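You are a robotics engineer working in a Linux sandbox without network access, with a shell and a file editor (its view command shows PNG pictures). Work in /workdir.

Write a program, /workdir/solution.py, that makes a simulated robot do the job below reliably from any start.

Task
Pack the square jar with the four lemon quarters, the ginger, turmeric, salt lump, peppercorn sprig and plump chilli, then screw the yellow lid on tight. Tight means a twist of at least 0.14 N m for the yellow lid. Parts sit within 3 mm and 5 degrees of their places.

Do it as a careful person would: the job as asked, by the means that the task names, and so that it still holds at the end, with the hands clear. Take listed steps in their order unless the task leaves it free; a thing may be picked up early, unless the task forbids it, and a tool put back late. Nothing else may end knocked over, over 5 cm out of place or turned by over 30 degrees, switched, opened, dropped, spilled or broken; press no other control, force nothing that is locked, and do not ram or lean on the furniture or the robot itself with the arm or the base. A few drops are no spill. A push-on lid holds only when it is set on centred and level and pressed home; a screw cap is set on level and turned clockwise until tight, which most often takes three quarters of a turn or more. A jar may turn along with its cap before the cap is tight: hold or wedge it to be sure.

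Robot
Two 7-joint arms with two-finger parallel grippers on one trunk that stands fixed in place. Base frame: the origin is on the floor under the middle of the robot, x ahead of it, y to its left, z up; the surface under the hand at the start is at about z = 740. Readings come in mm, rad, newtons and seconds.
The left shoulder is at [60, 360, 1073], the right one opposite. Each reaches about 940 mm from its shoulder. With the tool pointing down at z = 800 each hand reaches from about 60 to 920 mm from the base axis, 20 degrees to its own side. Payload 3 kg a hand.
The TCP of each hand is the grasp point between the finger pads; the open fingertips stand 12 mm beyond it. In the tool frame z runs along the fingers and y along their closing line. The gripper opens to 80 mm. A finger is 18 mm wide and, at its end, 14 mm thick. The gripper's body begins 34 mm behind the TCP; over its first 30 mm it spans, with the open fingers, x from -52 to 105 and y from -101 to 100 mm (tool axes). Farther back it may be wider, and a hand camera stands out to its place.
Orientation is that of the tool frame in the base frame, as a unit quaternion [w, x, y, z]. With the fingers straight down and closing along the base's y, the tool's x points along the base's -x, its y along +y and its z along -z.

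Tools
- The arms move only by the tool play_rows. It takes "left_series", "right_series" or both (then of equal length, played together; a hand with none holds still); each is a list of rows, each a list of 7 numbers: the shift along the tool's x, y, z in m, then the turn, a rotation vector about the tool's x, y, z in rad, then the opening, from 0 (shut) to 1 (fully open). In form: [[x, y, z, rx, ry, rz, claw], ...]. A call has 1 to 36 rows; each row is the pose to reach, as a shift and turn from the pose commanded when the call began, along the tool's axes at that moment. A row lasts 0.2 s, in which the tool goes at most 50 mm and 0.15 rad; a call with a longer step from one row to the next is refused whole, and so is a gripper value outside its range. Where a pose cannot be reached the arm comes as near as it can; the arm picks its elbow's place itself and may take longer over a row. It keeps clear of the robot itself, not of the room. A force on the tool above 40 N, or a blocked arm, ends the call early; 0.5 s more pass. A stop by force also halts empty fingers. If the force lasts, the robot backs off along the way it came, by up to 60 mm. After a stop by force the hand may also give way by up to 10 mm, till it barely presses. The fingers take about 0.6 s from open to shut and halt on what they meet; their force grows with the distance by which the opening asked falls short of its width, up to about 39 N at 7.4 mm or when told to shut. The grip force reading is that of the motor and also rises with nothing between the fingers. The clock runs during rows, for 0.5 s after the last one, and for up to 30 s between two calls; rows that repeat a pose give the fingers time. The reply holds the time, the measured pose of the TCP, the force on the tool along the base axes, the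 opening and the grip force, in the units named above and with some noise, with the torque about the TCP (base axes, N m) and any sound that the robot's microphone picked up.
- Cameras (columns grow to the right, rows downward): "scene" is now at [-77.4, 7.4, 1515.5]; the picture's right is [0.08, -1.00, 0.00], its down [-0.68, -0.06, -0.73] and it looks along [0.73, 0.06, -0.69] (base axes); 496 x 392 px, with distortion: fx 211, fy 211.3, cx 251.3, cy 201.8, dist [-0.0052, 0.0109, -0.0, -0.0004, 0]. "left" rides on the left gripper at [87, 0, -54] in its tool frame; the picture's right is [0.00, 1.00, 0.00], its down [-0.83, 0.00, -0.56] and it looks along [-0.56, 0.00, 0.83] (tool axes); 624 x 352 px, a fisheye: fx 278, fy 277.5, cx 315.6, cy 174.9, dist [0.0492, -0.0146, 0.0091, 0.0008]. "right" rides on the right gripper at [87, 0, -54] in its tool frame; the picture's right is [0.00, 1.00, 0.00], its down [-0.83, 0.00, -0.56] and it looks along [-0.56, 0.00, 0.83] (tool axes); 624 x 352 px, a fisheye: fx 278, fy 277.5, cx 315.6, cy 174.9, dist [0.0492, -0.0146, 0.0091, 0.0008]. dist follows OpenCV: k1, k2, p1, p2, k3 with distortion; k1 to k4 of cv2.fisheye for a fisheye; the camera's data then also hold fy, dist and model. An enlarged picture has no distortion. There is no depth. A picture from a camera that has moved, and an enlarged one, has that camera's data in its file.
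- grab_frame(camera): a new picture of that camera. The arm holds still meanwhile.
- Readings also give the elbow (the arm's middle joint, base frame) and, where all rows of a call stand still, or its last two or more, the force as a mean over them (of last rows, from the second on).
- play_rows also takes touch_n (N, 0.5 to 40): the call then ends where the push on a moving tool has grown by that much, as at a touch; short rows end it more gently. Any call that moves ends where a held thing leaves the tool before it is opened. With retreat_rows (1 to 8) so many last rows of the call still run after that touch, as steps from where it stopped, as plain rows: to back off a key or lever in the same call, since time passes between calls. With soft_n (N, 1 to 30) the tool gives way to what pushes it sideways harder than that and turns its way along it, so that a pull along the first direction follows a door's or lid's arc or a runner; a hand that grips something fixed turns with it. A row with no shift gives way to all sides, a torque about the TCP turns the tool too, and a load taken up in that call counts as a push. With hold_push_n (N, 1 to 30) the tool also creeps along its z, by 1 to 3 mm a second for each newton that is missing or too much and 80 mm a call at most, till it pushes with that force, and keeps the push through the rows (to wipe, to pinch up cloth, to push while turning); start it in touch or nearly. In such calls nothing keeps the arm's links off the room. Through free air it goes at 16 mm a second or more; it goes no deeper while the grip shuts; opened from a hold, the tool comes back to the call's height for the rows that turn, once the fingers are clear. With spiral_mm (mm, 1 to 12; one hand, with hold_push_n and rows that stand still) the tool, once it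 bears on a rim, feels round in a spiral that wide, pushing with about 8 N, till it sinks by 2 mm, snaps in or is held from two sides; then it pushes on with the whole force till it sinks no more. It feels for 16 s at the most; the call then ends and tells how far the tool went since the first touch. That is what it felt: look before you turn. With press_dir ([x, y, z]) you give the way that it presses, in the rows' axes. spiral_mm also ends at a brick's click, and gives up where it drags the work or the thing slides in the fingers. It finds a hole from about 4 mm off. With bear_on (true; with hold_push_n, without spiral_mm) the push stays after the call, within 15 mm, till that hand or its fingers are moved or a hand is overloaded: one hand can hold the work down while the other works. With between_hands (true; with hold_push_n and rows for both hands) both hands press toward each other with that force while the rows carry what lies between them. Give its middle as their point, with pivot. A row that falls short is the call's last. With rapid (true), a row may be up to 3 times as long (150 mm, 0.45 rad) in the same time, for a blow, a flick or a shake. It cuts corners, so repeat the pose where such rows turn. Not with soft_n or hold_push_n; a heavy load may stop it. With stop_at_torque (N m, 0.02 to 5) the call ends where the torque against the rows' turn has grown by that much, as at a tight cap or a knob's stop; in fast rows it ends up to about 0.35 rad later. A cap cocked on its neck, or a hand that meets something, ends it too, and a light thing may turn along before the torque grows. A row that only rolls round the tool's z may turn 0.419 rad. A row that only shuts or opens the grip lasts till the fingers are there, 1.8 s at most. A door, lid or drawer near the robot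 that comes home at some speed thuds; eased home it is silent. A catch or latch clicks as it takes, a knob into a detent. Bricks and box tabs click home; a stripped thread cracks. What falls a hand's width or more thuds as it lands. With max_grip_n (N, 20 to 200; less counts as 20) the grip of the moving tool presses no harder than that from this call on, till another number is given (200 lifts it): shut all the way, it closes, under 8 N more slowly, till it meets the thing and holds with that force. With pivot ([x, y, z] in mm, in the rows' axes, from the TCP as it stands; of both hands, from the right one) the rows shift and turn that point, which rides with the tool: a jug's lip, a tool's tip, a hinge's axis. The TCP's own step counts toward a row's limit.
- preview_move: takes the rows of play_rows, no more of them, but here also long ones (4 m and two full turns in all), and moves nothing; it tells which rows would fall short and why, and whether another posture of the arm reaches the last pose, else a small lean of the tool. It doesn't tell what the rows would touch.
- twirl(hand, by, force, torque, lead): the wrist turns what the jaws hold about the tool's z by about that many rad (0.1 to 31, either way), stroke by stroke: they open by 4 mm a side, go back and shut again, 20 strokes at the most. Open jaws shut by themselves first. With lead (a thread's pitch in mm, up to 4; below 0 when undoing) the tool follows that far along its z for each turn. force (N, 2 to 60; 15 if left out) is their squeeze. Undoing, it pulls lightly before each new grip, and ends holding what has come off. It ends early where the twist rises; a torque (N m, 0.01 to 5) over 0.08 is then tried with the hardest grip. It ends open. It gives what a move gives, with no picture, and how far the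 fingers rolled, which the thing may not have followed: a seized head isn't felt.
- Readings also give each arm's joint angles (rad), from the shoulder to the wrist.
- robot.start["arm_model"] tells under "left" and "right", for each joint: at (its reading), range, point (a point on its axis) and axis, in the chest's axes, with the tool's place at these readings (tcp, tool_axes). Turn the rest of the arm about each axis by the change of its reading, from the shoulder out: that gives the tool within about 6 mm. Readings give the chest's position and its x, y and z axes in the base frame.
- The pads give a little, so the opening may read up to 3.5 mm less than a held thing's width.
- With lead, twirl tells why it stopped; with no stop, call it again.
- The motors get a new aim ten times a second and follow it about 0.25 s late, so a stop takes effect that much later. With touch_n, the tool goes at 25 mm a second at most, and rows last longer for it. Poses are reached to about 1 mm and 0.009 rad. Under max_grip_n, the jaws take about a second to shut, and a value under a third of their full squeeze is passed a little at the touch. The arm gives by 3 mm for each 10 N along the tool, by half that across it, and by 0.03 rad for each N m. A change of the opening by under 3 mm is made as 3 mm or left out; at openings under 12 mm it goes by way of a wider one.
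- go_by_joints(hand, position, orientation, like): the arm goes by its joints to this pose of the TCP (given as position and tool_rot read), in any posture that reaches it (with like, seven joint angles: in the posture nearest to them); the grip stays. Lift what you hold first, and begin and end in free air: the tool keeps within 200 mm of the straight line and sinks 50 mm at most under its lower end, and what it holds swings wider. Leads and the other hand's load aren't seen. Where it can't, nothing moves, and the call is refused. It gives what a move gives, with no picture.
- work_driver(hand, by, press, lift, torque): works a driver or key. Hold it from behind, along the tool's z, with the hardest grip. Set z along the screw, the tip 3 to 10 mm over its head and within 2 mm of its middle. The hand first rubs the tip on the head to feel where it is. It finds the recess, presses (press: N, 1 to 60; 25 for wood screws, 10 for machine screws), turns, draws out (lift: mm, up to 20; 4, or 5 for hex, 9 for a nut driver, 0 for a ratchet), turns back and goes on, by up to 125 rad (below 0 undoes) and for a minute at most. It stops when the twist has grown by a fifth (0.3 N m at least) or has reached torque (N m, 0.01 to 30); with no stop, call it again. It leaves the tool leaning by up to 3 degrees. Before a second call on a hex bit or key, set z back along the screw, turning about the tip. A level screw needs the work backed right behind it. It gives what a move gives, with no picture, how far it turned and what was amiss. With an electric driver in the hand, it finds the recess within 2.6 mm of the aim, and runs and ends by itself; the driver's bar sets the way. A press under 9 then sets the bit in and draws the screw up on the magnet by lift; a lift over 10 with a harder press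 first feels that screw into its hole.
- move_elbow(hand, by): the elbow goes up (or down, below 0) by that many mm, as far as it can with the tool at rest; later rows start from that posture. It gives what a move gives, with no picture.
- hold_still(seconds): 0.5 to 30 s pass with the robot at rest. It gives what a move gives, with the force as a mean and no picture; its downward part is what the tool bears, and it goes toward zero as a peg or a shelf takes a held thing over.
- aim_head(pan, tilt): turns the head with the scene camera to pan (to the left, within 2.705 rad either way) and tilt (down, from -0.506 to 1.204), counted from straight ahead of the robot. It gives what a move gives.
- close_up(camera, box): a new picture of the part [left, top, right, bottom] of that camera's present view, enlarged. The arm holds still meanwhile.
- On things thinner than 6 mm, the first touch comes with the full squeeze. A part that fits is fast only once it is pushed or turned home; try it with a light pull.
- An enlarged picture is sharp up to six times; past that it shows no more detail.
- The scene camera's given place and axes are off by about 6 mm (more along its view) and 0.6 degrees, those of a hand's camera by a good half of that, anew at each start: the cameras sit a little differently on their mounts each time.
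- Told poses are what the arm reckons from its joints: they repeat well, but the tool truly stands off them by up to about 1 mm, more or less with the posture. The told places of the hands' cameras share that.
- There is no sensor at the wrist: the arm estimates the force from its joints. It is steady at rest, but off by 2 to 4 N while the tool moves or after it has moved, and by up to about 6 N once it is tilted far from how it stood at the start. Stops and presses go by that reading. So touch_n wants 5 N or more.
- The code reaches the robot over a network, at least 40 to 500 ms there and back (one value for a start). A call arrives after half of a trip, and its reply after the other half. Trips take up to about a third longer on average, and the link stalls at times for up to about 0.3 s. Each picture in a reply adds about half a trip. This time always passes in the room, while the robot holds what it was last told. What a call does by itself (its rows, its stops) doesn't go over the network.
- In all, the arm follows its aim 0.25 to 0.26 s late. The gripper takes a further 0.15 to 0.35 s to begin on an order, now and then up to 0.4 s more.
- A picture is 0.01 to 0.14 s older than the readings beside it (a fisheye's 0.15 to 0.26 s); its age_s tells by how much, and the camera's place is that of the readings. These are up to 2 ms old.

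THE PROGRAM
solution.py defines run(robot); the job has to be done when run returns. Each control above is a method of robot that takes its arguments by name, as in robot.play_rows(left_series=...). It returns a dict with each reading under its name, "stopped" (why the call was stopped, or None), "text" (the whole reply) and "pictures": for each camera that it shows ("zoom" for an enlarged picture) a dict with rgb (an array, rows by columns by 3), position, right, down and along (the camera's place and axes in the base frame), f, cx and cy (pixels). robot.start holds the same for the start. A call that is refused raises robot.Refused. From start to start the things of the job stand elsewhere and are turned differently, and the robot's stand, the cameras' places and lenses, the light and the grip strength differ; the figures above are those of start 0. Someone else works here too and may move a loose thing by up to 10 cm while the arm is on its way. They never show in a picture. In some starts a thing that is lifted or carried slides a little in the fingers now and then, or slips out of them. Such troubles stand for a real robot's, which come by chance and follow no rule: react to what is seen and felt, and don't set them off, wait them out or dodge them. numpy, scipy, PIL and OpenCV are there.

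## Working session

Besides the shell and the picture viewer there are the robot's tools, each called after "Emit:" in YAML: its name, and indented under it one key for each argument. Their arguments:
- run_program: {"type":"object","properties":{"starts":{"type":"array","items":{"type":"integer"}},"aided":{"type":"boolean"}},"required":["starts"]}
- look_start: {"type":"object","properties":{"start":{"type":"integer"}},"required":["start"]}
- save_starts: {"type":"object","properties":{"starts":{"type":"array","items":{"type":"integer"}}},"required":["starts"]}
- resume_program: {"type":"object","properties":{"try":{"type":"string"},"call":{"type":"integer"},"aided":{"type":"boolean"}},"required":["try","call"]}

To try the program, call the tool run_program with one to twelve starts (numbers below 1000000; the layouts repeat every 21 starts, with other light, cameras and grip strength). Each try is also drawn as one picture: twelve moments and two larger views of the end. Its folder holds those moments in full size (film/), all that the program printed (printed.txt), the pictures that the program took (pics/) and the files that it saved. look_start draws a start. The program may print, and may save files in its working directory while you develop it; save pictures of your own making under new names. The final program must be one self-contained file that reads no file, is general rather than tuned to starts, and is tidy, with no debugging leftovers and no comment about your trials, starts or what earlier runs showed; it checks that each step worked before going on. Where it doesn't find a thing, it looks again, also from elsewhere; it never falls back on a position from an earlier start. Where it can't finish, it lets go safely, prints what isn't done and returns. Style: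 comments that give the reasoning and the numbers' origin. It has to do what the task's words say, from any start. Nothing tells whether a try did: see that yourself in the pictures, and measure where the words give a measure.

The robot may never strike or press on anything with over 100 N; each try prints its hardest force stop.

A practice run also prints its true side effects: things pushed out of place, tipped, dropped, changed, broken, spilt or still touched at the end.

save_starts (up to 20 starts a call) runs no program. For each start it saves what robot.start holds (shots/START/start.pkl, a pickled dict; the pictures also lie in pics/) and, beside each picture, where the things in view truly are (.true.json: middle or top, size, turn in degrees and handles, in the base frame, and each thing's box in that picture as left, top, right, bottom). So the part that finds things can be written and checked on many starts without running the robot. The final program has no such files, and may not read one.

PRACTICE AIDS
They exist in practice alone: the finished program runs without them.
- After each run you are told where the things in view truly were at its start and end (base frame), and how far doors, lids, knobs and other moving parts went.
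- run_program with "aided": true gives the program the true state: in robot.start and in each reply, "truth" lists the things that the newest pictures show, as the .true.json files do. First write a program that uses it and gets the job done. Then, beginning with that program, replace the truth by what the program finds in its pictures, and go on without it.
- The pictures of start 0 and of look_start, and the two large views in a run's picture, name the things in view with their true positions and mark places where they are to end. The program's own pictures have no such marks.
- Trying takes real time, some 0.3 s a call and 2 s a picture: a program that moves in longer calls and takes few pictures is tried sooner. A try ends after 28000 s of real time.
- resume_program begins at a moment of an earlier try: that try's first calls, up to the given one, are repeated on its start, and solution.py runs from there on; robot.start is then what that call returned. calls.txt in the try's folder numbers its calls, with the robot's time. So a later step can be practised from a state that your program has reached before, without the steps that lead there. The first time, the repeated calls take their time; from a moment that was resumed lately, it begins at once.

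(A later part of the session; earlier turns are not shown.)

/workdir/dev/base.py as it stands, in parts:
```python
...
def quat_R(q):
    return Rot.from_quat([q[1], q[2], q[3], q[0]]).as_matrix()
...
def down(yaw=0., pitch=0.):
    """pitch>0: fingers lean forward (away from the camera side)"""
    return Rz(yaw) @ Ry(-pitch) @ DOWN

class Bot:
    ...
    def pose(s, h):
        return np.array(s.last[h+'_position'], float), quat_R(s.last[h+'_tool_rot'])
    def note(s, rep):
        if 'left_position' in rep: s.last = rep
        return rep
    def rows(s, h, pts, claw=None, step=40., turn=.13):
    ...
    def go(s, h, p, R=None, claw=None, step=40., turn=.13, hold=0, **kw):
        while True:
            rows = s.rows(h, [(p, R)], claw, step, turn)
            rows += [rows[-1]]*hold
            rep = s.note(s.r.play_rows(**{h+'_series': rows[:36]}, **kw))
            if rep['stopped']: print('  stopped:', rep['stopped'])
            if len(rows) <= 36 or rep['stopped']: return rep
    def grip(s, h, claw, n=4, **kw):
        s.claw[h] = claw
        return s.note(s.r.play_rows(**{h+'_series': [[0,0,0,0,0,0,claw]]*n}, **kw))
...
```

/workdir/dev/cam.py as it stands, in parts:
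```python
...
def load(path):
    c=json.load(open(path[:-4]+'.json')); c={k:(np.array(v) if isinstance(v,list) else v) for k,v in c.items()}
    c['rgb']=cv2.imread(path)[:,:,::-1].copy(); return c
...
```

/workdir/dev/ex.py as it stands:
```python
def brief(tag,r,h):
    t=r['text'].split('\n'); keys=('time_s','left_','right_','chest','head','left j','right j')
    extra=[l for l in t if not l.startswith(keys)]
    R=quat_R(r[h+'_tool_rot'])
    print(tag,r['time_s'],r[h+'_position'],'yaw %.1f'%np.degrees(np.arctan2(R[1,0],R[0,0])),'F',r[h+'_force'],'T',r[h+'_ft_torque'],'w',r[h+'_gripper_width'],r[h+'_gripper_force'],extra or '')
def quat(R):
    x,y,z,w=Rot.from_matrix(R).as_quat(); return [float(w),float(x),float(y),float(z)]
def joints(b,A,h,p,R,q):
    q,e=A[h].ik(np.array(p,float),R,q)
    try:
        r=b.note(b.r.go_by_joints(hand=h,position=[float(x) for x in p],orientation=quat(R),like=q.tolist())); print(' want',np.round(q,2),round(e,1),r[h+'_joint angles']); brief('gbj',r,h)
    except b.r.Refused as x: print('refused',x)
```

View /workdir/pics/a.png

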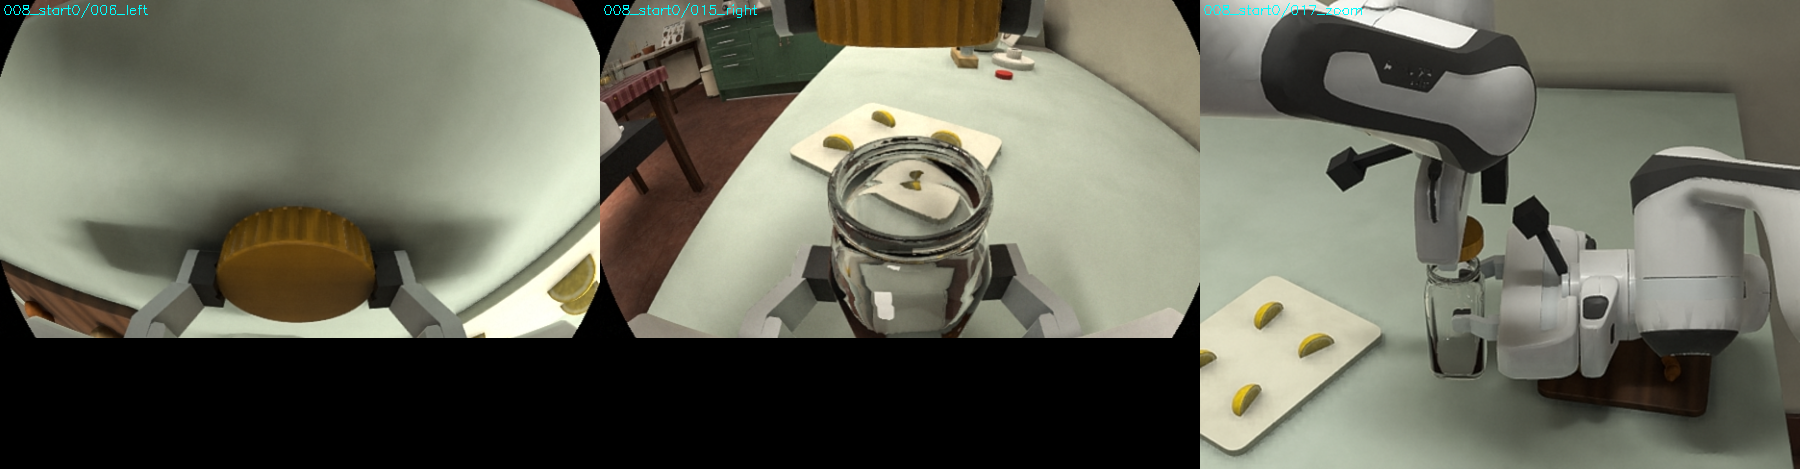

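```bash
cd /workdir; tail -10 runs/008_start0/calls.txt | tr '\n' ';'; cat > dev/e1.py <<'E'
def run(robot):
    b = Bot(robot); d=robot.start; L,Rr='left','right'; b.claw={L:0,Rr:0}
    print(d.keys())
    jar=[752.5,125]
    def tr(r): print('    ',[(t['name'],t['centre'],t['yaw'],t['tilt']) for t in r['truth'] if t['name'] in('yellow lid','square jar')])
    a0=np.radians(-90+40)
    r=b.go(L,[*jar,888],down(a0)); brief('over',r,L)
    r=b.go(L,[*jar,888],down(a0),hold=2); brief('over',r,L)
    r=b.go(L,[*jar,864],down(a0),step=2,touch_n=6); brief('down',r,L)
    r=robot.grab_frame(camera=Rr); tr(r)
    def play(rows,**kw): return b.note(robot.play_rows(left_series=rows,**kw))
    for k in range(8):
        r=play([[0,0,0,0,0,.1*i,0] for i in range(1,15)]+[[0,0,0,0,0,1.4,0]]*2,hold_push_n=5,stop_at_torque=.25); brief('turn',r,L)
        r2=robot.grab_frame(camera=Rr); tr(r2)
        if r['stopped']: break
        z=b.pose(L)[0][2]
        r=b.grip(L,.9,n=1); brief('open',r,L)
        r=b.go(L,[*jar,z],down(a0),turn=.4); 
        r=b.grip(L,0,n=1); brief('shut',r,L)
    r=b.note(robot.hold_still(seconds=1)); brief('still',r,L);brief('still',r,Rr)
    r=b.grip(L,1,n=1); brief('open',r,L);r=b.note(robot.hold_still(seconds=1)); brief('still',r,L);brief('still',r,Rr)
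    b.go(L,[*jar,950]); r2=robot.grab_frame(camera=Rr); tr(r2)
    b.grip(Rr,1,n=1); p,R=b.pose(Rr); b.go(Rr,p-R[:,2]*70)
E
cat dev/base.py dev/kin.py dev/ex.py dev/e1.py > solution.py
```

```text
12 23.2 s grab_frame;13 24.5 s play_rows;14 24.9 s close_up;15 25.7 s preview_move;16 26.1 s preview_move;17 26.6 s preview_move;18 26.9 s preview_move;19 27.4 s preview_move;20 27.9 s preview_move;21 28.3 s preview_move;
```

Emit:
resume_program:
  try: "runs/008_start0"
  call: 14
  aided: true

```text
start 0: the program ran to its end; ended at 83 s after 28 calls; force stops 0; side effects: none; picture: runs/009_start0/film.png
truly, at the start (base frame, mm): square jar middle [752.0, 125.0, 804.0], turned -89.0 degrees; lemon quarter middle [719.0, 388.0, 759.0], turned -87.0 degrees; lemon quarter middle [670.0, 325.0, 759.0], turned -62.0 degrees; lemon quarter middle [798.0, 333.0, 759.0], turned -70.0 degrees; lemon quarter middle [752.0, 273.0, 759.0], turned -95.0 degrees; ginger knob middle [745.0, -6.0, 759.0], turned -57.0 degrees; turmeric finger middle [740.0, -90.0, 758.0], turned -42.0 degrees; rock salt lump middle [804.0, -56.0, 759.0], turned -132.0 degrees; peppercorn sprig middle [868.0, -17.0, 757.0], turned -47.0 degrees; plump chilli middle [858.0, -113.0, 757.0], turned -50.0 degrees; yellow lid middle [637.0, 146.0, 748.0], turned -103.0 degrees; spice board middle [805.0, -55.0, 745.0], turned -97.0 degrees; lemon board middle [739.0, 334.0, 745.0], turned -122.0 degrees
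truly, at the end (base frame, mm): square jar middle [753.0, 125.0, 804.0], turned -89.0 degrees; lemon quarter middle [719.0, 388.0, 759.0], turned -87.0 degrees; lemon quarter middle [670.0, 325.0, 759.0], turned -62.0 degrees; lemon quarter middle [798.0, 333.0, 759.0], turned -70.0 degrees; lemon quarter middle [752.0, 273.0, 759.0], turned -95.0 degrees; ginger knob middle [745.0, -6.0, 759.0], turned -57.0 degrees; turmeric finger middle [740.0, -90.0, 758.0], turned -42.0 degrees; rock salt lump middle [804.0, -56.0, 759.0], turned -132.0 degrees; plump chilli middle [858.0, -113.0, 757.0], turned -50.0 degrees; yellow lid middle [753.0, 125.0, 864.0], turned -112.0 degrees; spice board middle [805.0, -55.0, 745.0], turned -97.0 degrees; lemon board middle [739.0, 334.0, 745.0], turned -122.0 degrees
nded pose now lies on the row's line, as far along as the tool got
down 32.0 [753.2, 125.0, 873.3] yaw 130.5 F [-0.3, 1.5, 0.2] T [-0.15, 0.11, 0.11] w 57.4 22.8 ["stopped in row 10 (left hand): the force on the tool changed by as much as was asked; the commanded pose now lies on the row's line, as far along as the tool got"]
     [('square jar', [753.0, 125.0, 804.0], -89.0, 0), ('yellow lid', [753.0, 125.0, 867.0], -152.0, 0)]
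turn 37.9 [752.8, 125.0, 872.5] yaw 49.9 F [-1.7, 1.5, 4.2] T [-0.21, 0.05, 0.27] w 57.4 22.4 
     [('square jar', [753.0, 125.0, 804.0], -89.0, 0), ('yellow lid', [753.0, 125.0, 866.0], 128.0, 0)]
open 40.5 [752.8, 125.1, 872.4] yaw 49.9 F [-0.2, 0.8, -1.1] T [-0.2, 0.01, 0.25] w 72.2 0.1 
shut 44.1 [753.2, 124.7, 869.5] yaw 130.5 F [-1.3, 1.6, -1.2] T [-0.07, -0.16, 0.06] w 57.4 22.8 
turn 49.1 [753.0, 124.7, 868.5] yaw 50.2 F [-0.6, 2.8, 4.2] T [0.02, 0.27, 0.11] w 57.4 22.2 
     [('square jar', [753.0, 124.0, 804.0], -89.0, 0), ('yellow lid', [753.0, 124.0, 866.0], 48.0, 0)]
open 52.0 [752.9, 124.6, 868.6] yaw 50.3 F [-0.5, 0.5, -0.8] T [-0.09, 0.04, -0.02] w 72.5 0.0 
shut 55.7 [752.6, 125.6, 864.5] yaw 129.7 F [-0.4, 1.9, -0.2] T [-0.18, -0.12, 0.03] w 57.6 23.3 
turn 61.4 [753.0, 125.5, 863.6] yaw 49.3 F [1.1, 1.6, 5.0] T [-0.1, 0.0, 0.14] w 57.6 22.9 
     [('square jar', [753.0, 125.0, 804.0], -89.0, 0), ('yellow lid', [753.0, 125.0, 865.0], -33.0, 0)]
open 64.0 [753.0, 125.6, 863.7] yaw 49.3 F [-0.3, 0.1, -0.4] T [0.05, -0.06, 0.14] w 71.8 0.1 
shut 67.6 [752.2, 125.3, 859.2] yaw 130.1 F [-0.4, 2.6, -1.0] T [-0.19, -0.14, 0.02] w 58.1 22.9 
turn 72.0 [753.1, 125.3, 858.4] yaw 50.9 F [-0.3, 1.3, -1.7] T [-0.13, 0.09, 0.06] w 58.1 23.6 ['stopped in row 16 (left hand): the torque grew by the amount asked; the commanded pose is now the measured one']
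     [('square jar', [753.0, 125.0, 804.0], -89.0, 0), ('yellow lid', [753.0, 125.0, 864.0], -112.0, 0)]
still 74.5 [753.2, 125.3, 858.4] yaw 50.9 F [0.1, 0.6, -2.1] T [-0.16, 0.12, 0.08] w 58.1 23.4 
still 74.5 [752.9, 111.7, 827.1] yaw 87.3 F [0.1, 0.4, 2.1] T [-0.31, -0.09, 0.11] w 57.4 38.5 
open 76.1 [753.2, 125.3, 858.4] yaw 50.9 F [0.2, 0.6, -2.1] T [-0.15, 0.07, 0.08] w 79.9 0.0 
still 78.0 [753.2, 125.3, 858.4] yaw 50.9 F [0.2, 0.7, -2.1] T [-0.16, 0.07, 0.09] w 79.9 0.1 
still 78.0 [752.9, 111.7, 827.1] yaw 88.4 F [0.0, 0.6, 2.2] T [-0.32, -0.11, 0.1] w 57.4 39.5 
     [('square jar', [753.0, 125.0, 804.0], -89.0, 0), ('yellow lid', [753.0, 125.0, 864.0], -112.0, 0)]
```

```bash
cd /workdir; cat runs/009*/printed.txt | cut -c1-400
```

```text
dict_keys(['stopped', 'text', 'time_s', 'left_position', 'left_tool_rot', 'left_force', 'left_ft_torque', 'left_gripper_width', 'left_gripper_force', 'left_joint angles', 'left_elbow', 'right_position', 'right_tool_rot', 'right_force', 'right_ft_torque', 'right_gripper_width', 'right_gripper_force', 'right_joint angles', 'right_elbow', 'chest position', 'chest axes', 'head pan, tilt', '4.32 times;
over 27.4 [752.2, 125.1, 888.0] yaw 129.9 F [-1.7, 1.4, -1.8] T [-0.22, -0.12, 0.27] w 57.1 22.6 
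over 29.0 [752.2, 125.1, 887.9] yaw 129.9 F [-1.6, 1.6, -1.7] T [-0.25, -0.11, 0.24] w 57.1 22.6 
  stopped: stopped in row 10 (left hand): the force on the tool changed by as much as was asked; the commanded pose now lies on the row's line, as far along as the tool got
down 32.0 [753.2, 125.0, 873.3] yaw 130.5 F [-0.3, 1.5, 0.2] T [-0.15, 0.11, 0.11] w 57.4 22.8 ["stopped in row 10 (left hand): the force on the tool changed by as much as was asked; the commanded pose now lies on the row's line, as far along as the tool got"]
     [('square jar', [753.0, 125.0, 804.0], -89.0, 0), ('yellow lid', [753.0, 125.0, 867.0], -152.0, 0)]
turn 37.9 [752.8, 125.0, 872.5] yaw 49.9 F [-1.7, 1.5, 4.2] T [-0.21, 0.05, 0.27] w 57.4 22.4 
     [('square jar', [753.0, 125.0, 804.0], -89.0, 0), ('yellow lid', [753.0, 125.0, 866.0], 128.0, 0)]
open 40.5 [752.8, 125.1, 872.4] yaw 49.9 F [-0.2, 0.8, -1.1] T [-0.2, 0.01, 0.25] w 72.2 0.1 
shut 44.1 [753.2, 124.7, 869.5] yaw 130.5 F [-1.3, 1.6, -1.2] T [-0.07, -0.16, 0.06] w 57.4 22.8 
turn 49.1 [753.0, 124.7, 868.5] yaw 50.2 F [-0.6, 2.8, 4.2] T [0.02, 0.27, 0.11] w 57.4 22.2 
     [('square jar', [753.0, 124.0, 804.0], -89.0, 0), ('yellow lid', [753.0, 124.0, 866.0], 48.0, 0)]
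open 52.0 [752.9, 124.6, 868.6] yaw 50.3 F [-0.5, 0.5, -0.8] T [-0.09, 0.04, -0.02] w 72.5 0.0 
shut 55.7 [752.6, 125.6, 864.5] yaw 129.7 F [-0.4, 1.9, -0.2] T [-0.18, -0.12, 0.03] w 57.6 23.3 
turn 61.4 [753.0, 125.5, 863.6] yaw 49.3 F [1.1, 1.6, 5.0] T [-0.1, 0.0, 0.14] w 57.6 22.9 
     [('square jar', [753.0, 125.0, 804.0], -89.0, 0), ('yellow lid', [753.0, 125.0, 865.0], -33.0, 0)]
open 64.0 [753.0, 125.6, 863.7] yaw 49.3 F [-0.3, 0.1, -0.4] T [0.05, -0.06, 0.14] w 71.8 0.1 
shut 67.6 [752.2, 125.3, 859.2] yaw 130.1 F [-0.4, 2.6, -1.0] T [-0.19, -0.14, 0.02] w 58.1 22.9 
turn 72.0 [753.1, 125.3, 858.4] yaw 50.9 F [-0.3, 1.3, -1.7] T [-0.13, 0.09, 0.06] w 58.1 23.6 ['stopped in row 16 (left hand): the torque grew by the amount asked; the commanded pose is now the measured one']
     [('square jar', [753.0, 125.0, 804.0], -89.0, 0), ('yellow lid', [753.0, 125.0, 864.0], -112.0, 0)]
still 74.5 [753.2, 125.3, 858.4] yaw 50.9 F [0.1, 0.6, -2.1] T [-0.16, 0.12, 0.08] w 58.1 23.4 
still 74.5 [752.9, 111.7, 827.1] yaw 87.3 F [0.1, 0.4, 2.1] T [-0.31, -0.09, 0.11] w 57.4 38.5 
open 76.1 [753.2, 125.3, 858.4] yaw 50.9 F [0.2, 0.6, -2.1] T [-0.15, 0.07, 0.08] w 79.9 0.0 
still 78.0 [753.2, 125.3, 858.4] yaw 50.9 F [0.2, 0.7, -2.1] T [-0.16, 0.07, 0.09] w 79.9 0.1 
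still 78.0 [752.9, 111.7, 827.1] yaw 88.4 F [0.0, 0.6, 2.2] T [-0.32, -0.11, 0.1] w 57.4 39.5 
     [('square jar', [753.0, 125.0, 804.0], -89.0, 0), ('yellow lid', [753.0, 125.0, 864.0], -112.0, 0)]
```

```bash
cd /workdir; tail -14 runs/009_start0/calls.txt | tr '\n' ';'; cat > dev/e1.py <<'E'
def run(robot):
    b = Bot(robot); d=robot.start; L,Rr='left','right'; b.claw={L:0,Rr:0}
    def play(rows,**kw): return b.note(robot.play_rows(left_series=rows,**kw))
    def yaw(r):
        R=quat_R(r['left_tool_rot']); return np.degrees(np.arctan2(R[1,0],R[0,0]))
    b.grip(L,.9,n=1)
    for i in range(2): b.go(L,[753,125,871],down(np.radians(-50)))
    b.grip(L,0,n=1,max_grip_n=200)
    cmd=130
    for k in range(34):
        a=20 if k<2 else 3
        cmd-=a
        r=play([[0,0,0,0,0,np.radians(a)*i/3,0] for i in (1,2,3,3,3)])
        t=[(t['centre'][2],t['yaw']) for t in r['truth'] if t['name'] in('yellow lid','square jar')]
        if k%4==0: t=[(t['centre'][2],t['yaw']) for t in robot.grab_frame(camera=Rr)['truth'] if t['name'] in('yellow lid','square jar')]
        print(cmd,'%.1f'%yaw(r),r['left_position'][2],r['left_force'][2],'TL',r['left_ft_torque'][2],'TR',r['right_ft_torque'][2],t,[l for l in r['text'].split('\n') if 'heard' in l])
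    b.grip(L,1,n=1)
E
cat dev/base.py dev/kin.py dev/ex.py dev/e1.py > solution.py; grep -n "" runs/009_start0/calls.txt | sed -n 30,36p
```

```text
29 61.4 s play_rows;30 61.9 s grab_frame;31 64.0 s play_rows;32 65.8 s play_rows;33 67.6 s play_rows;34 72.0 s play_rows;35 72.4 s grab_frame;36 74.5 s hold_still;37 76.1 s play_rows;38 78.0 s hold_still;39 79.6 s play_rows;40 80.0 s grab_frame;41 81.7 s play_rows;42 83.0 s play_rows;30:30 61.9 s grab_frame
31:31 64.0 s play_rows
32:32 65.8 s play_rows
33:33 67.6 s play_rows
34:34 72.0 s play_rows
35:35 72.4 s grab_frame
36:36 74.5 s hold_still
```

```bash
cd /workdir; python3 - <<'E'
s=open('dev/e1.py').read()
s=s.replace("""    cmd=130
""","""    play([[0,0,0,0,0,.1*i,0] for i in range(1,9)])
    b.grip(L,.9,n=1)
    for i in range(2): b.go(L,[753,125,870.5],down(np.radians(-50)))
    b.grip(L,0,n=1,max_grip_n=200)
    cmd=130
""").replace("range(34)","range(29)").replace("20 if k<2 else 3","3")
open('dev/e1.py','w').write(s)
E
cat dev/base.py dev/kin.py dev/ex.py dev/e1.py > solution.py
```

```text
(no output)
```

Emit:
resume_program:
  try: "runs/009_start0"
  call: 30
  aided: true

```text
start 0: the program ran to its end; ended at 145 s after 47 calls; force stops 0; side effects: pj jar is still touched; picture: runs/010_start0/film.png
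truly, at the start (base frame, mm): square jar middle [752.0, 125.0, 804.0], turned -89.0 degrees; lemon quarter middle [719.0, 388.0, 759.0], turned -87.0 degrees; lemon quarter middle [670.0, 325.0, 759.0], turned -62.0 degrees; lemon quarter middle [798.0, 333.0, 759.0], turned -70.0 degrees; lemon quarter middle [752.0, 273.0, 759.0], turned -95.0 degrees; ginger knob middle [745.0, -6.0, 759.0], turned -57.0 degrees; turmeric finger middle [740.0, -90.0, 758.0], turned -42.0 degrees; rock salt lump middle [804.0, -56.0, 759.0], turned -132.0 degrees; peppercorn sprig middle [868.0, -17.0, 757.0], turned -47.0 degrees; plump chilli middle [858.0, -113.0, 757.0], turned -50.0 degrees; yellow lid middle [637.0, 146.0, 748.0], turned -103.0 degrees; spice board middle [805.0, -55.0, 745.0], turned -97.0 degrees; lemon board middle [739.0, 334.0, 745.0], turned -122.0 degrees
truly, at the end (base frame, mm): square jar middle [753.0, 125.0, 804.0], turned -90.0 degrees; lemon quarter middle [719.0, 388.0, 759.0], turned -87.0 degrees; lemon quarter middle [670.0, 325.0, 759.0], turned -62.0 degrees; lemon quarter middle [798.0, 333.0, 759.0], turned -70.0 degrees; lemon quarter middle [752.0, 273.0, 759.0], turned -95.0 degrees; yellow lid middle [753.0, 125.0, 863.0], turned -153.0 degrees; spice board middle [805.0, -55.0, 745.0], turned -97.0 degrees; lemon board middle [739.0, 334.0, 745.0], turned -122.0 degrees
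127 127.0 870.9 0.4 TL 0.13 TR -0.11 [(804.0, -89.0), (864.0, -81.0)] []
124 123.9 870.9 0.6 TL 0.04 TR -0.13 [(804.0, -89.0), (864.0, -84.0)] []
121 121.3 870.9 0.9 TL 0.0 TR -0.14 [(804.0, -89.0), (864.0, -87.0)] []
118 118.2 870.8 0.6 TL 0.05 TR -0.11 [(804.0, -89.0), (864.0, -90.0)] []
115 115.0 870.8 0.7 TL 0.0 TR -0.12 [(804.0, -89.0), (864.0, -93.0)] []
112 111.9 870.8 0.2 TL 0.08 TR -0.15 [(804.0, -89.0), (864.0, -96.0)] []
109 109.0 870.7 -0.6 TL -0.03 TR -0.13 [(804.0, -89.0), (864.0, -99.0)] []
106 106.1 870.7 -0.4 TL 0.07 TR -0.12 [(804.0, -89.0), (864.0, -102.0)] []
103 103.1 870.7 0.4 TL -0.01 TR -0.12 [(804.0, -89.0), (864.0, -105.0)] []
100 100.2 870.6 1.2 TL 0.06 TR -0.14 [(804.0, -89.0), (864.0, -108.0)] []
97 97.1 870.6 1.2 TL 0.09 TR -0.14 [(804.0, -89.0), (864.0, -111.0)] []
94 94.1 870.6 0.6 TL -0.05 TR -0.15 [(804.0, -89.0), (864.0, -114.0)] []
91 91.1 870.5 0.3 TL 0.16 TR -0.14 [(804.0, -89.0), (864.0, -117.0)] []
88 88.2 870.5 -0.3 TL 0.01 TR -0.13 [(804.0, -89.0), (864.0, -120.0)] []
85 84.9 870.5 -1.4 TL 0.18 TR -0.13 [(804.0, -89.0), (864.0, -123.0)] []
82 82.1 870.5 -1.0 TL 0.13 TR -0.16 [(804.0, -89.0), (864.0, -126.0)] []
79 79.1 870.6 -0.3 TL 0.3 TR -0.18 [(804.0, -89.0), (864.0, -129.0)] []
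76 76.4 870.5 -0.7 TL 0.21 TR -0.2 [(804.0, -89.0), (864.0, -132.0)] []
73 73.4 870.5 -0.4 TL 0.05 TR -0.2 [(804.0, -89.0), (864.0, -135.0)] []
70 70.2 870.4 -0.4 TL 0.25 TR -0.22 [(804.0, -89.0), (864.0, -138.0)] []
67 67.4 870.4 0.2 TL 0.16 TR -0.22 [(804.0, -89.0), (863.0, -141.0)] []
64 64.6 870.3 -1.9 TL 0.24 TR -0.22 [(804.0, -89.0), (863.0, -144.0)] []
61 61.4 870.3 -1.1 TL 0.33 TR -0.3 [(804.0, -89.0), (863.0, -147.0)] []
58 58.3 870.3 -0.4 TL 0.39 TR -0.26 [(804.0, -89.0), (863.0, -150.0)] []
55 55.7 870.3 -0.2 TL 0.59 TR -0.33 [(804.0, -90.0), (863.0, -153.0)] []
52 53.7 870.3 -0.7 TL 1.05 TR -0.98 [(804.0, -90.0), (863.0, -153.0)] []
49 50.9 870.4 -0.8 TL 1.27 TR -1.13 [(804.0, -91.0), (863.0, -154.0)] []
46 48.2 870.5 0.8 TL 1.26 TR -1.45 [(804.0, -92.0), (863.0, -155.0)] []
43 44.7 870.8 1.2 TL 1.06 TR -1.2 [(804.0, -91.0), (863.0, -154.0)] []
```

```bash
cd /workdir; cat runs/010*/printed.txt | cut -c1-200 | head -12
```

```text
127 127.0 870.9 0.4 TL 0.13 TR -0.11 [(804.0, -89.0), (864.0, -81.0)] []
124 123.9 870.9 0.6 TL 0.04 TR -0.13 [(804.0, -89.0), (864.0, -84.0)] []
121 121.3 870.9 0.9 TL 0.0 TR -0.14 [(804.0, -89.0), (864.0, -87.0)] []
118 118.2 870.8 0.6 TL 0.05 TR -0.11 [(804.0, -89.0), (864.0, -90.0)] []
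115 115.0 870.8 0.7 TL 0.0 TR -0.12 [(804.0, -89.0), (864.0, -93.0)] []
112 111.9 870.8 0.2 TL 0.08 TR -0.15 [(804.0, -89.0), (864.0, -96.0)] []
109 109.0 870.7 -0.6 TL -0.03 TR -0.13 [(804.0, -89.0), (864.0, -99.0)] []
106 106.1 870.7 -0.4 TL 0.07 TR -0.12 [(804.0, -89.0), (864.0, -102.0)] []
103 103.1 870.7 0.4 TL -0.01 TR -0.12 [(804.0, -89.0), (864.0, -105.0)] []
100 100.2 870.6 1.2 TL 0.06 TR -0.14 [(804.0, -89.0), (864.0, -108.0)] []
97 97.1 870.6 1.2 TL 0.09 TR -0.14 [(804.0, -89.0), (864.0, -111.0)] []
94 94.1 870.6 0.6 TL -0.05 TR -0.15 [(804.0, -89.0), (864.0, -114.0)] []
```

```bash
cd /workdir; mkdir -p src; cat > src/a_head.py <<'E'
"""Pack a square jar with nine pieces of fruit and spice and screw its lid on.

The pieces are as long as the jar's mouth is wide, so each is gripped with the hand
leaning one way and let go with it leaning the other: it enters end first. The hand
is 200 mm wide and the jar is taller than the fingers are long, so the jar is set
aside where it is in the way, and put back at the end. One hand holds the jar while
the other turns the lid. Lengths are in mm and angles in rad, in the base frame.
"""
from dataclasses import dataclass, field

import cv2
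import numpy as np
from scipy import ndimage, optimize
from scipy.spatial import cKDTree
from scipy.spatial.transform import Rotation

DEG = np.pi / 180
UP = np.array([0.0, 0.0, 1.0])
HANDS = ("left", "right")

# Sizes of the things, measured in pictures from the hand cameras.
TABLE = 740.0
BOARD_HALF, BOARD_THICK = np.array([110.0, 85.0]), 10.0
JAR_HEIGHT, JAR_HALF = 128.0, 29.0
JAR_CORNER = 37.0                    # from the axis to a rounded corner
LID_RADIUS, LID_HEIGHT = 29.5, 16.0
PIECE_HEIGHT = 19.0                  # the tallest; the flattest is 15
WANTED = {"lemon": 4, "ginger": 1, "turmeric": 1, "salt": 1, "peppercorn": 1, "chilli": 1}

# The part of the table that is searched: all of it that an arm can reach.
AREA = (520.0, 1000.0, -220.0, 600.0)
# Above this the hand, and what it holds, passes over the jar.
TRANSIT = TABLE + JAR_HEIGHT + 85


class Trouble(Exception):
    """A step went wrong; looking again and retrying may mend it."""


@dataclass
class Thing:
    """Something that lies or stands on the table."""
    name: str
    xy: np.ndarray
    floor: float = TABLE     # height of what it rests on
    angle: float = 0.0       # direction of its long axis, or of a side
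    length: float = 0.0
    width: float = 0.0


@dataclass
class World:
    """What was last seen on the table."""
    jar: Thing = None
    lid: Thing = None
    pieces: list = field(default_factory=list)
    boards: list = field(default_factory=list)

    def board_gap(self, xy):
        """Distance to the nearest board's edge, below zero on a board."""
        gap = np.full(np.shape(xy)[:-1], 1e3)
        for board in self.boards:
            out = np.abs((xy - board.xy) @ turn2(board.angle)) - BOARD_HALF
            gap = np.minimum(gap, norm(np.maximum(out, 0)) + np.minimum(out.max(-1), 0))
        return gap

    def floor(self, xy, margin=0.0):
        return TABLE + BOARD_THICK * (self.board_gap(xy) < margin)

    def height(self, xy, margin, ignore=None):
        """Top of whatever, apart from the jar, lies within margin of these points."""
        top = self.floor(xy, margin)
        for thing in self.pieces + [self.lid]:
            if thing is None or thing is ignore:
                continue
            local = np.abs((xy - thing.xy) @ turn2(thing.angle))
            local[..., 0] = np.maximum(local[..., 0] - (thing.length - thing.width) / 2, 0)
            tall = LID_HEIGHT if thing is self.lid else PIECE_HEIGHT
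            near = norm(local) < thing.width / 2 + margin
            top = np.where(near, np.maximum(top, thing.floor + tall), top)
        return top


def norm(v):
    return np.linalg.norm(v, axis=-1)


def heading(angle):
    return np.stack([np.cos(angle), np.sin(angle)], -1)


def azimuth(v):
    return np.arctan2(v[..., 1], v[..., 0])


def turn2(angle):
    c, s = np.cos(angle), np.sin(angle)
    return np.array([[c, -s], [s, c]])


def wrap(angle, period=2 * np.pi):
    return (angle + period / 2) % period - period / 2


def at(xy, z):
    """Points in space from places on the table and heights."""
    xy, z = np.asarray(xy, float), np.asarray(z, float)[..., None]
    shape = np.broadcast_shapes(xy.shape[:-1], z.shape[:-1])
    return np.concatenate([np.broadcast_to(xy, shape + (2,)), np.broadcast_to(z, shape + (1,))], -1)


def tool_axes(facing, lean=0.0):
    """The tool's axes with its camera's side toward the direction `facing` and the
    fingers swung by `lean` from straight down toward that side (the camera rises)."""
    angles = np.stack(np.broadcast_arrays(facing, np.negative(lean)), -1)
    return Rotation.from_euler("ZY", angles).as_matrix() * [1, -1, -1]


def tip_drop(lean):
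    """How far a fingertip's lowest corner is under the TCP (12 beyond it, 18 wide)."""
    return 12 * np.cos(lean) + 9 * np.abs(np.sin(lean))


def combinations(*values):
    return [v.ravel() for v in np.meshgrid(*values, indexing="ij")]

E
cat > src/c_plan.py <<'E'

# ---------------------------------------------------------------- reach and room

def box_points(x, y, z, step=12):
    ticks = [np.linspace(a, b, int(np.ceil((b - a) / step)) + 1) for a, b in (x, y, z)]
    points = np.stack(combinations(*ticks), -1)
    return points[((points == points.min(0)) | (points == points.max(0))).any(1)]


# The hand in its own frame, as the other hand's camera shows it: body, the box on
# its back, camera, the camera's bracket, and the wrist's last link with its handle.
HAND_POINTS = np.vstack([
    box_points((-21, 21), (-103, 103), (-107, -34), 15),
    box_points((-53, -28), (-16, 16), (-80, -42)),
    box_points((72, 108), (-15, 15), (-78, -47)),
    box_points((28, 72), (-5, 5), (-95, -72)),
    box_points((-44, 44), (-88, 60), (-165, -107), 30)])


def finger_points(opening):
    """The fingers' ends, 14 mm thick, and their knuckles, 25 mm thick."""
    one = np.vstack([box_points((-9, 9), (0, 14), (-7, 12), 9),
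                     box_points((-10, 10), (14, 25), (-34, -22))]) + [0, opening / 2, 0]
    return np.vstack([one, one * [1, -1, 1]])


class Arm:
    """Kinematics of one arm, for many postures at once."""

    # Elbow up and half bent, wrist straight: far from every limit.
    EASY = np.array([0.0, 0.7, 0.0, 1.5, 0.0, 0.7, -0.8])
    STRETCHED = 0.56    # the elbow is straight at 0.47; this leaves 1 mm of reach

    def __init__(self, model, reading):
        chest, axes = np.array(reading["chest position"]), np.array(reading["chest axes"])
        self.zero = np.array(model["at"])
        self.low, self.high = np.array(model["range"]).T + [[0.04], [-0.04]]
        self.low[3] = self.STRETCHED
        self.points = np.array(model["point"]) @ axes + chest
        self.axes = np.array(model["axis"]) @ axes
        self.axes /= norm(self.axes)[:, None]
        self.cross = np.cross(np.eye(3), self.axes[:, None])
        self.tcp = np.array(model["tcp"]) @ axes + chest
        self.tool = (np.array(model["tool_axes"]) @ axes).T
        self.shoulder = self.points[0, :2]
        self.mirror = np.sign(self.axes[0, 2])

    def forward(self, q):
        """TCP, tool axes, and each joint's point and axis."""
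        rot, shift = np.tile(np.eye(3), (len(q), 1, 1)), np.zeros((len(q), 3))
        points, axes = np.empty((2, len(q), 7, 3))
        for i, k in enumerate(self.cross):
            angle = (q[:, i] - self.zero[i])[:, None, None]
            points[:, i], axes[:, i] = rot @ self.points[i] + shift, rot @ self.axes[i]
            rot = rot @ (np.eye(3) + np.sin(angle) * k + (1 - np.cos(angle)) * k @ k)
            shift = points[:, i] - rot @ self.points[i]
        return rot @ self.tcp + shift, rot @ self.tool, points, axes

    def solve(self, p, rot, q, steps):
        """Least joint motion toward the poses, which is how the robot follows rows.
        Gives the postures and what is left of the error (300 mm count as 1 rad)."""
        q, free = q.copy(), np.ones(q.shape)
        for _ in range(steps):
            here, tool, points, axes = self.forward(q)
            twist = Rotation.from_matrix(rot @ tool.transpose(0, 2, 1)).as_rotvec()
            error = np.hstack([(p - here) / 300, twist])
            jac = np.dstack([np.cross(axes, here[:, None] - points) / 300, axes]) * free[..., None]
            gram = jac.transpose(0, 2, 1) @ jac + 1e-3 * np.eye(6)
            step = (jac @ np.linalg.solve(gram, error[..., None]))[..., 0]
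            q += step * np.minimum(1, 0.3 / (np.abs(step).max(1, keepdims=True) + 1e-9))
            free = np.where((q < self.low) | (q > self.high), 0.2, 1.0)
            q = np.clip(q, self.low, self.high)
        return q, 300 * norm(error)

    def strain(self, q):
        """Grows near the joints' limits, at full stretch and with the elbow swung out."""
        room = np.minimum(q - self.low, self.high - q)
        return (np.maximum(1 - room / 0.35, 0) ** 2).sum(1) + 0.3 * q[:, 2] ** 2 + 0.1 * q[:, 4] ** 2

    def posture(self, p, rot, wrist=0.0):
        """An elbow-up posture for each pose and its strain (infinite out of reach)."""
        toward = azimuth(p[:, :2] - self.shoulder)
        facing = azimuth(rot[:, :, 1]) + np.pi / 2
        q = np.tile(self.EASY, (len(p), 1))
        q[:, 0], q[:, 4] = self.mirror * toward, wrist
        q[:, 6] += wrap(self.mirror * (toward + np.pi - facing) - q[:, 6])
        q, error = self.solve(p, rot, np.clip(q, self.low, self.high), 45)
        return q, np.where(error < 0.5, self.strain(q), np.inf)

    def follow(self, p, rot, q, shift):
        """The postures after a straight shift of the tool, and whether it gets there."""
        good = np.ones(len(q), bool)
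        for part in np.linspace(0, 1, 5)[1:]:
            q, error = self.solve(p + part * shift, rot, q, 8)
            good &= error < 1
        return q, good

    def link_points(self, q):
        """The undersides of the forearm and wrist: 60 mm round their axes, and the
        wrist's housing, which stands out 130 mm to one side."""
        _, _, points, axes = self.forward(q)
        elbow, wrist = points[:, 3], points[:, 5]
        middles = [wrist, wrist + 70 * self.mirror * axes[:, 5], points[:, 6] + 100 * self.mirror * -axes[:, 6],
                   0.8 * wrist + 0.2 * elbow, 0.6 * wrist + 0.4 * elbow]
        ring = heading(np.arange(8) * np.pi / 4)
        shell = np.vstack([at(60 * ring, 0), at(42 * ring, -42), [[0, 0, -60]]])
        return (np.stack(middles, 1)[:, :, None] + shell).reshape(len(q), -1, 3)


@dataclass
class Pose:
    """One way to place a hand, with the posture that it is approached in from above."""
    hand: str
    p: np.ndarray
    facing: float
    lean: float
    q: np.ndarray
    cost: float
    low: np.ndarray      # where hand and arm are lower than the jar's top

    @property
    def rot(self):
        return tool_axes(self.facing, self.lean)

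    @property
    def above(self):
        return at(self.p[:2], TRANSIT)

    def clears(self, spots):
        """Whether the jar could stand at these places; 6 mm for errors of sight."""
        return cKDTree(self.low).query(spots)[0] > JAR_CORNER + 6 if len(self.low) else np.ones(len(spots), bool)


def place_hand(arm, hand, world, p, facing, lean, cost, opening=None, target=None, wrist=0.0):
    """Of the given poses, those that the arm reaches from above without touching
    anything that lies on the table, the best first."""
    p, rot = np.broadcast_to(p, (len(facing), 3)), tool_axes(facing, lean)
    q, strain = arm.posture(p, rot, wrist)
    poses = []
    keep = np.flatnonzero(np.isfinite(strain))
    if not len(keep):
        return poses
    high, good = arm.follow(p[keep], rot[keep], q[keep], (TRANSIT - p[keep, 2:]) * UP)
    for i, q_high, links in zip(keep[good], high[good], arm.link_points(q[keep])[good]):
        points = np.vstack([HAND_POINTS @ rot[i].T + p[i], links])
        low = points[points[:, 2] < TABLE + BOARD_THICK + PIECE_HEIGHT + 3]
        if (low[:, 2] < world.height(low[:, :2], 6) + 3).any():
            continue
        if opening:
            fingers = finger_points(opening) @ rot[i].T + p[i]
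            if (fingers[:, 2] < world.height(fingers[:, :2], 2, ignore=target) - 1).any():
                continue
            points = np.vstack([points, fingers])
        points = points[points[:, 2] < TABLE + BOARD_THICK + JAR_HEIGHT + 4, :2]
        poses.append(Pose(hand, p[i], facing[i], lean[i], q_high, cost[i] + strain[i], points))
    return sorted(poses, key=lambda pose: pose.cost)
E
cat > dev/t.py <<'E'
import pickle,time,sys
sys.path.insert(0,'/workdir/dev')
exec(open('/workdir/src/a_head.py').read()+open('/workdir/src/c_plan.py').read())
np.set_printoptions(precision=2,suppress=True,linewidth=160)
d=pickle.load(open(f'/workdir/shots/0/start.pkl','rb'))
A={h:Arm(d['arm_model'][h],d) for h in HANDS}
for h in HANDS:
    a=A[h]; P,R,pts,ax=a.forward(np.array([d[h+'_joint angles']])); print(P,R[0].ravel()); print(pts[0,5],ax[0,5]*a.mirror, pts[0,6]-100*a.mirror*ax[0,6])
w=World()
for h,jar in (('left',[752,125]),('left',[830,101]),('right',[752,125]),('right',[830,101]),('right',[730,280])):
    az=azimuth(np.array(jar)-A[h].shoulder)
    f,l=combinations(np.arange(-60,61,15)*DEG+az+np.pi,np.array([-35,-45,-50])*DEG)
    t=time.time(); ps=place_hand(A[h],h,w,at(jar,888),f,l,0*f); 
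    print(h,jar,len(ps),round(time.time()-t,2))
    for p in ps[:2]+[p for p in ps if p.lean<-49*DEG][:1]: print('   ',round(wrap(p.facing-az-np.pi)/DEG),round(p.lean/DEG),p.q,round(p.cost,2))
for jar in ([752,125],[800,105],[830,101],[700,200]):
  for wr in (0,1.4):
    f=np.array([45,60,75,90,112,125])*DEG
    ps=place_hand(A['right'],'right',w,at(jar-13*heading(f),808),f,87*DEG+0*f,0*f,wrist=wr)
    print(jar,wr,[(round(p.facing/DEG),round(p.cost,2),round(p.q[4],1),round(p.q[6],1)) for p in ps])
E
python3 dev/t.py
```

```text
[[ 476.03  278.38 1050.61]] [-1.  0.  0.  0.  1.  0. -0.  0. -1.]
[ 388.9   292.11 1257.48] [-0.16 -0.99 -0.  ] [ 475.83  278.25 1250.61]
[[ 662.26 -159.2  1066.44]] [-1.  0.  0.  0.  1. -0. -0. -0. -1.]
[ 579.1  -188.21 1273.43] [-0.33  0.94 -0.  ] [ 662.18 -159.13 1266.44]
left [752, 125] 27 0.03
    0 -35 [ 0.33  0.51 -0.    1.92 -0.    0.1   0.  ] 0.0
    -15 -35 [ 0.06  0.53  0.3   1.9   0.2   0.15 -0.51] 0.03
    -60 -50 [-0.34  0.71  0.67  1.7   0.69  0.65 -1.76] 0.18
left [830, 101] 27 0.03
    0 -35 [ 0.32  0.73 -0.    1.53 -0.    0.27  0.  ] 0.0
    0 -45 [ 0.32  0.74 -0.    1.62 -0.   -0.    0.  ] 0.0
    0 -50 [ 0.32  0.76 -0.    1.64 -0.   -0.13  0.  ] 0.01
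right [752, 125] 27 0.03
    0 -35 [ 0.61  0.84 -0.    1.33 -0.    0.36  0.  ] 0.0
    0 -45 [ 0.61  0.84 -0.    1.44 -0.    0.08  0.  ] 0.0
    0 -50 [ 0.61  0.85 -0.    1.47 -0.   -0.05  0.  ] 0.0
right [830, 101] 13 0.03
    0 -45 [ 0.54  1.05 -0.    1.05 -0.    0.26  0.  ] 0.0
    0 -50 [ 0.54  1.05 -0.    1.1  -0.    0.12  0.  ] 0.0
    0 -50 [ 0.54  1.05 -0.    1.1  -0.    0.12  0.  ] 0.0
right [730, 280] 0 0.02
[752, 125] 0 [(90, np.float64(1.07), np.float64(0.8), np.float64(1.1))]
[752, 125] 1.4 [(90, np.float64(0.37), np.float64(1.7), np.float64(0.9))]
[800, 105] 0 []
[800, 105] 1.4 []
[830, 101] 0 []
[830, 101] 1.4 []
[700, 200] 0 [(90, np.float64(1.24), np.float64(0.7), np.float64(1.0))]
[700, 200] 1.4 [(90, np.float64(0.33), np.float64(1.8), np.float64(0.9))]
```

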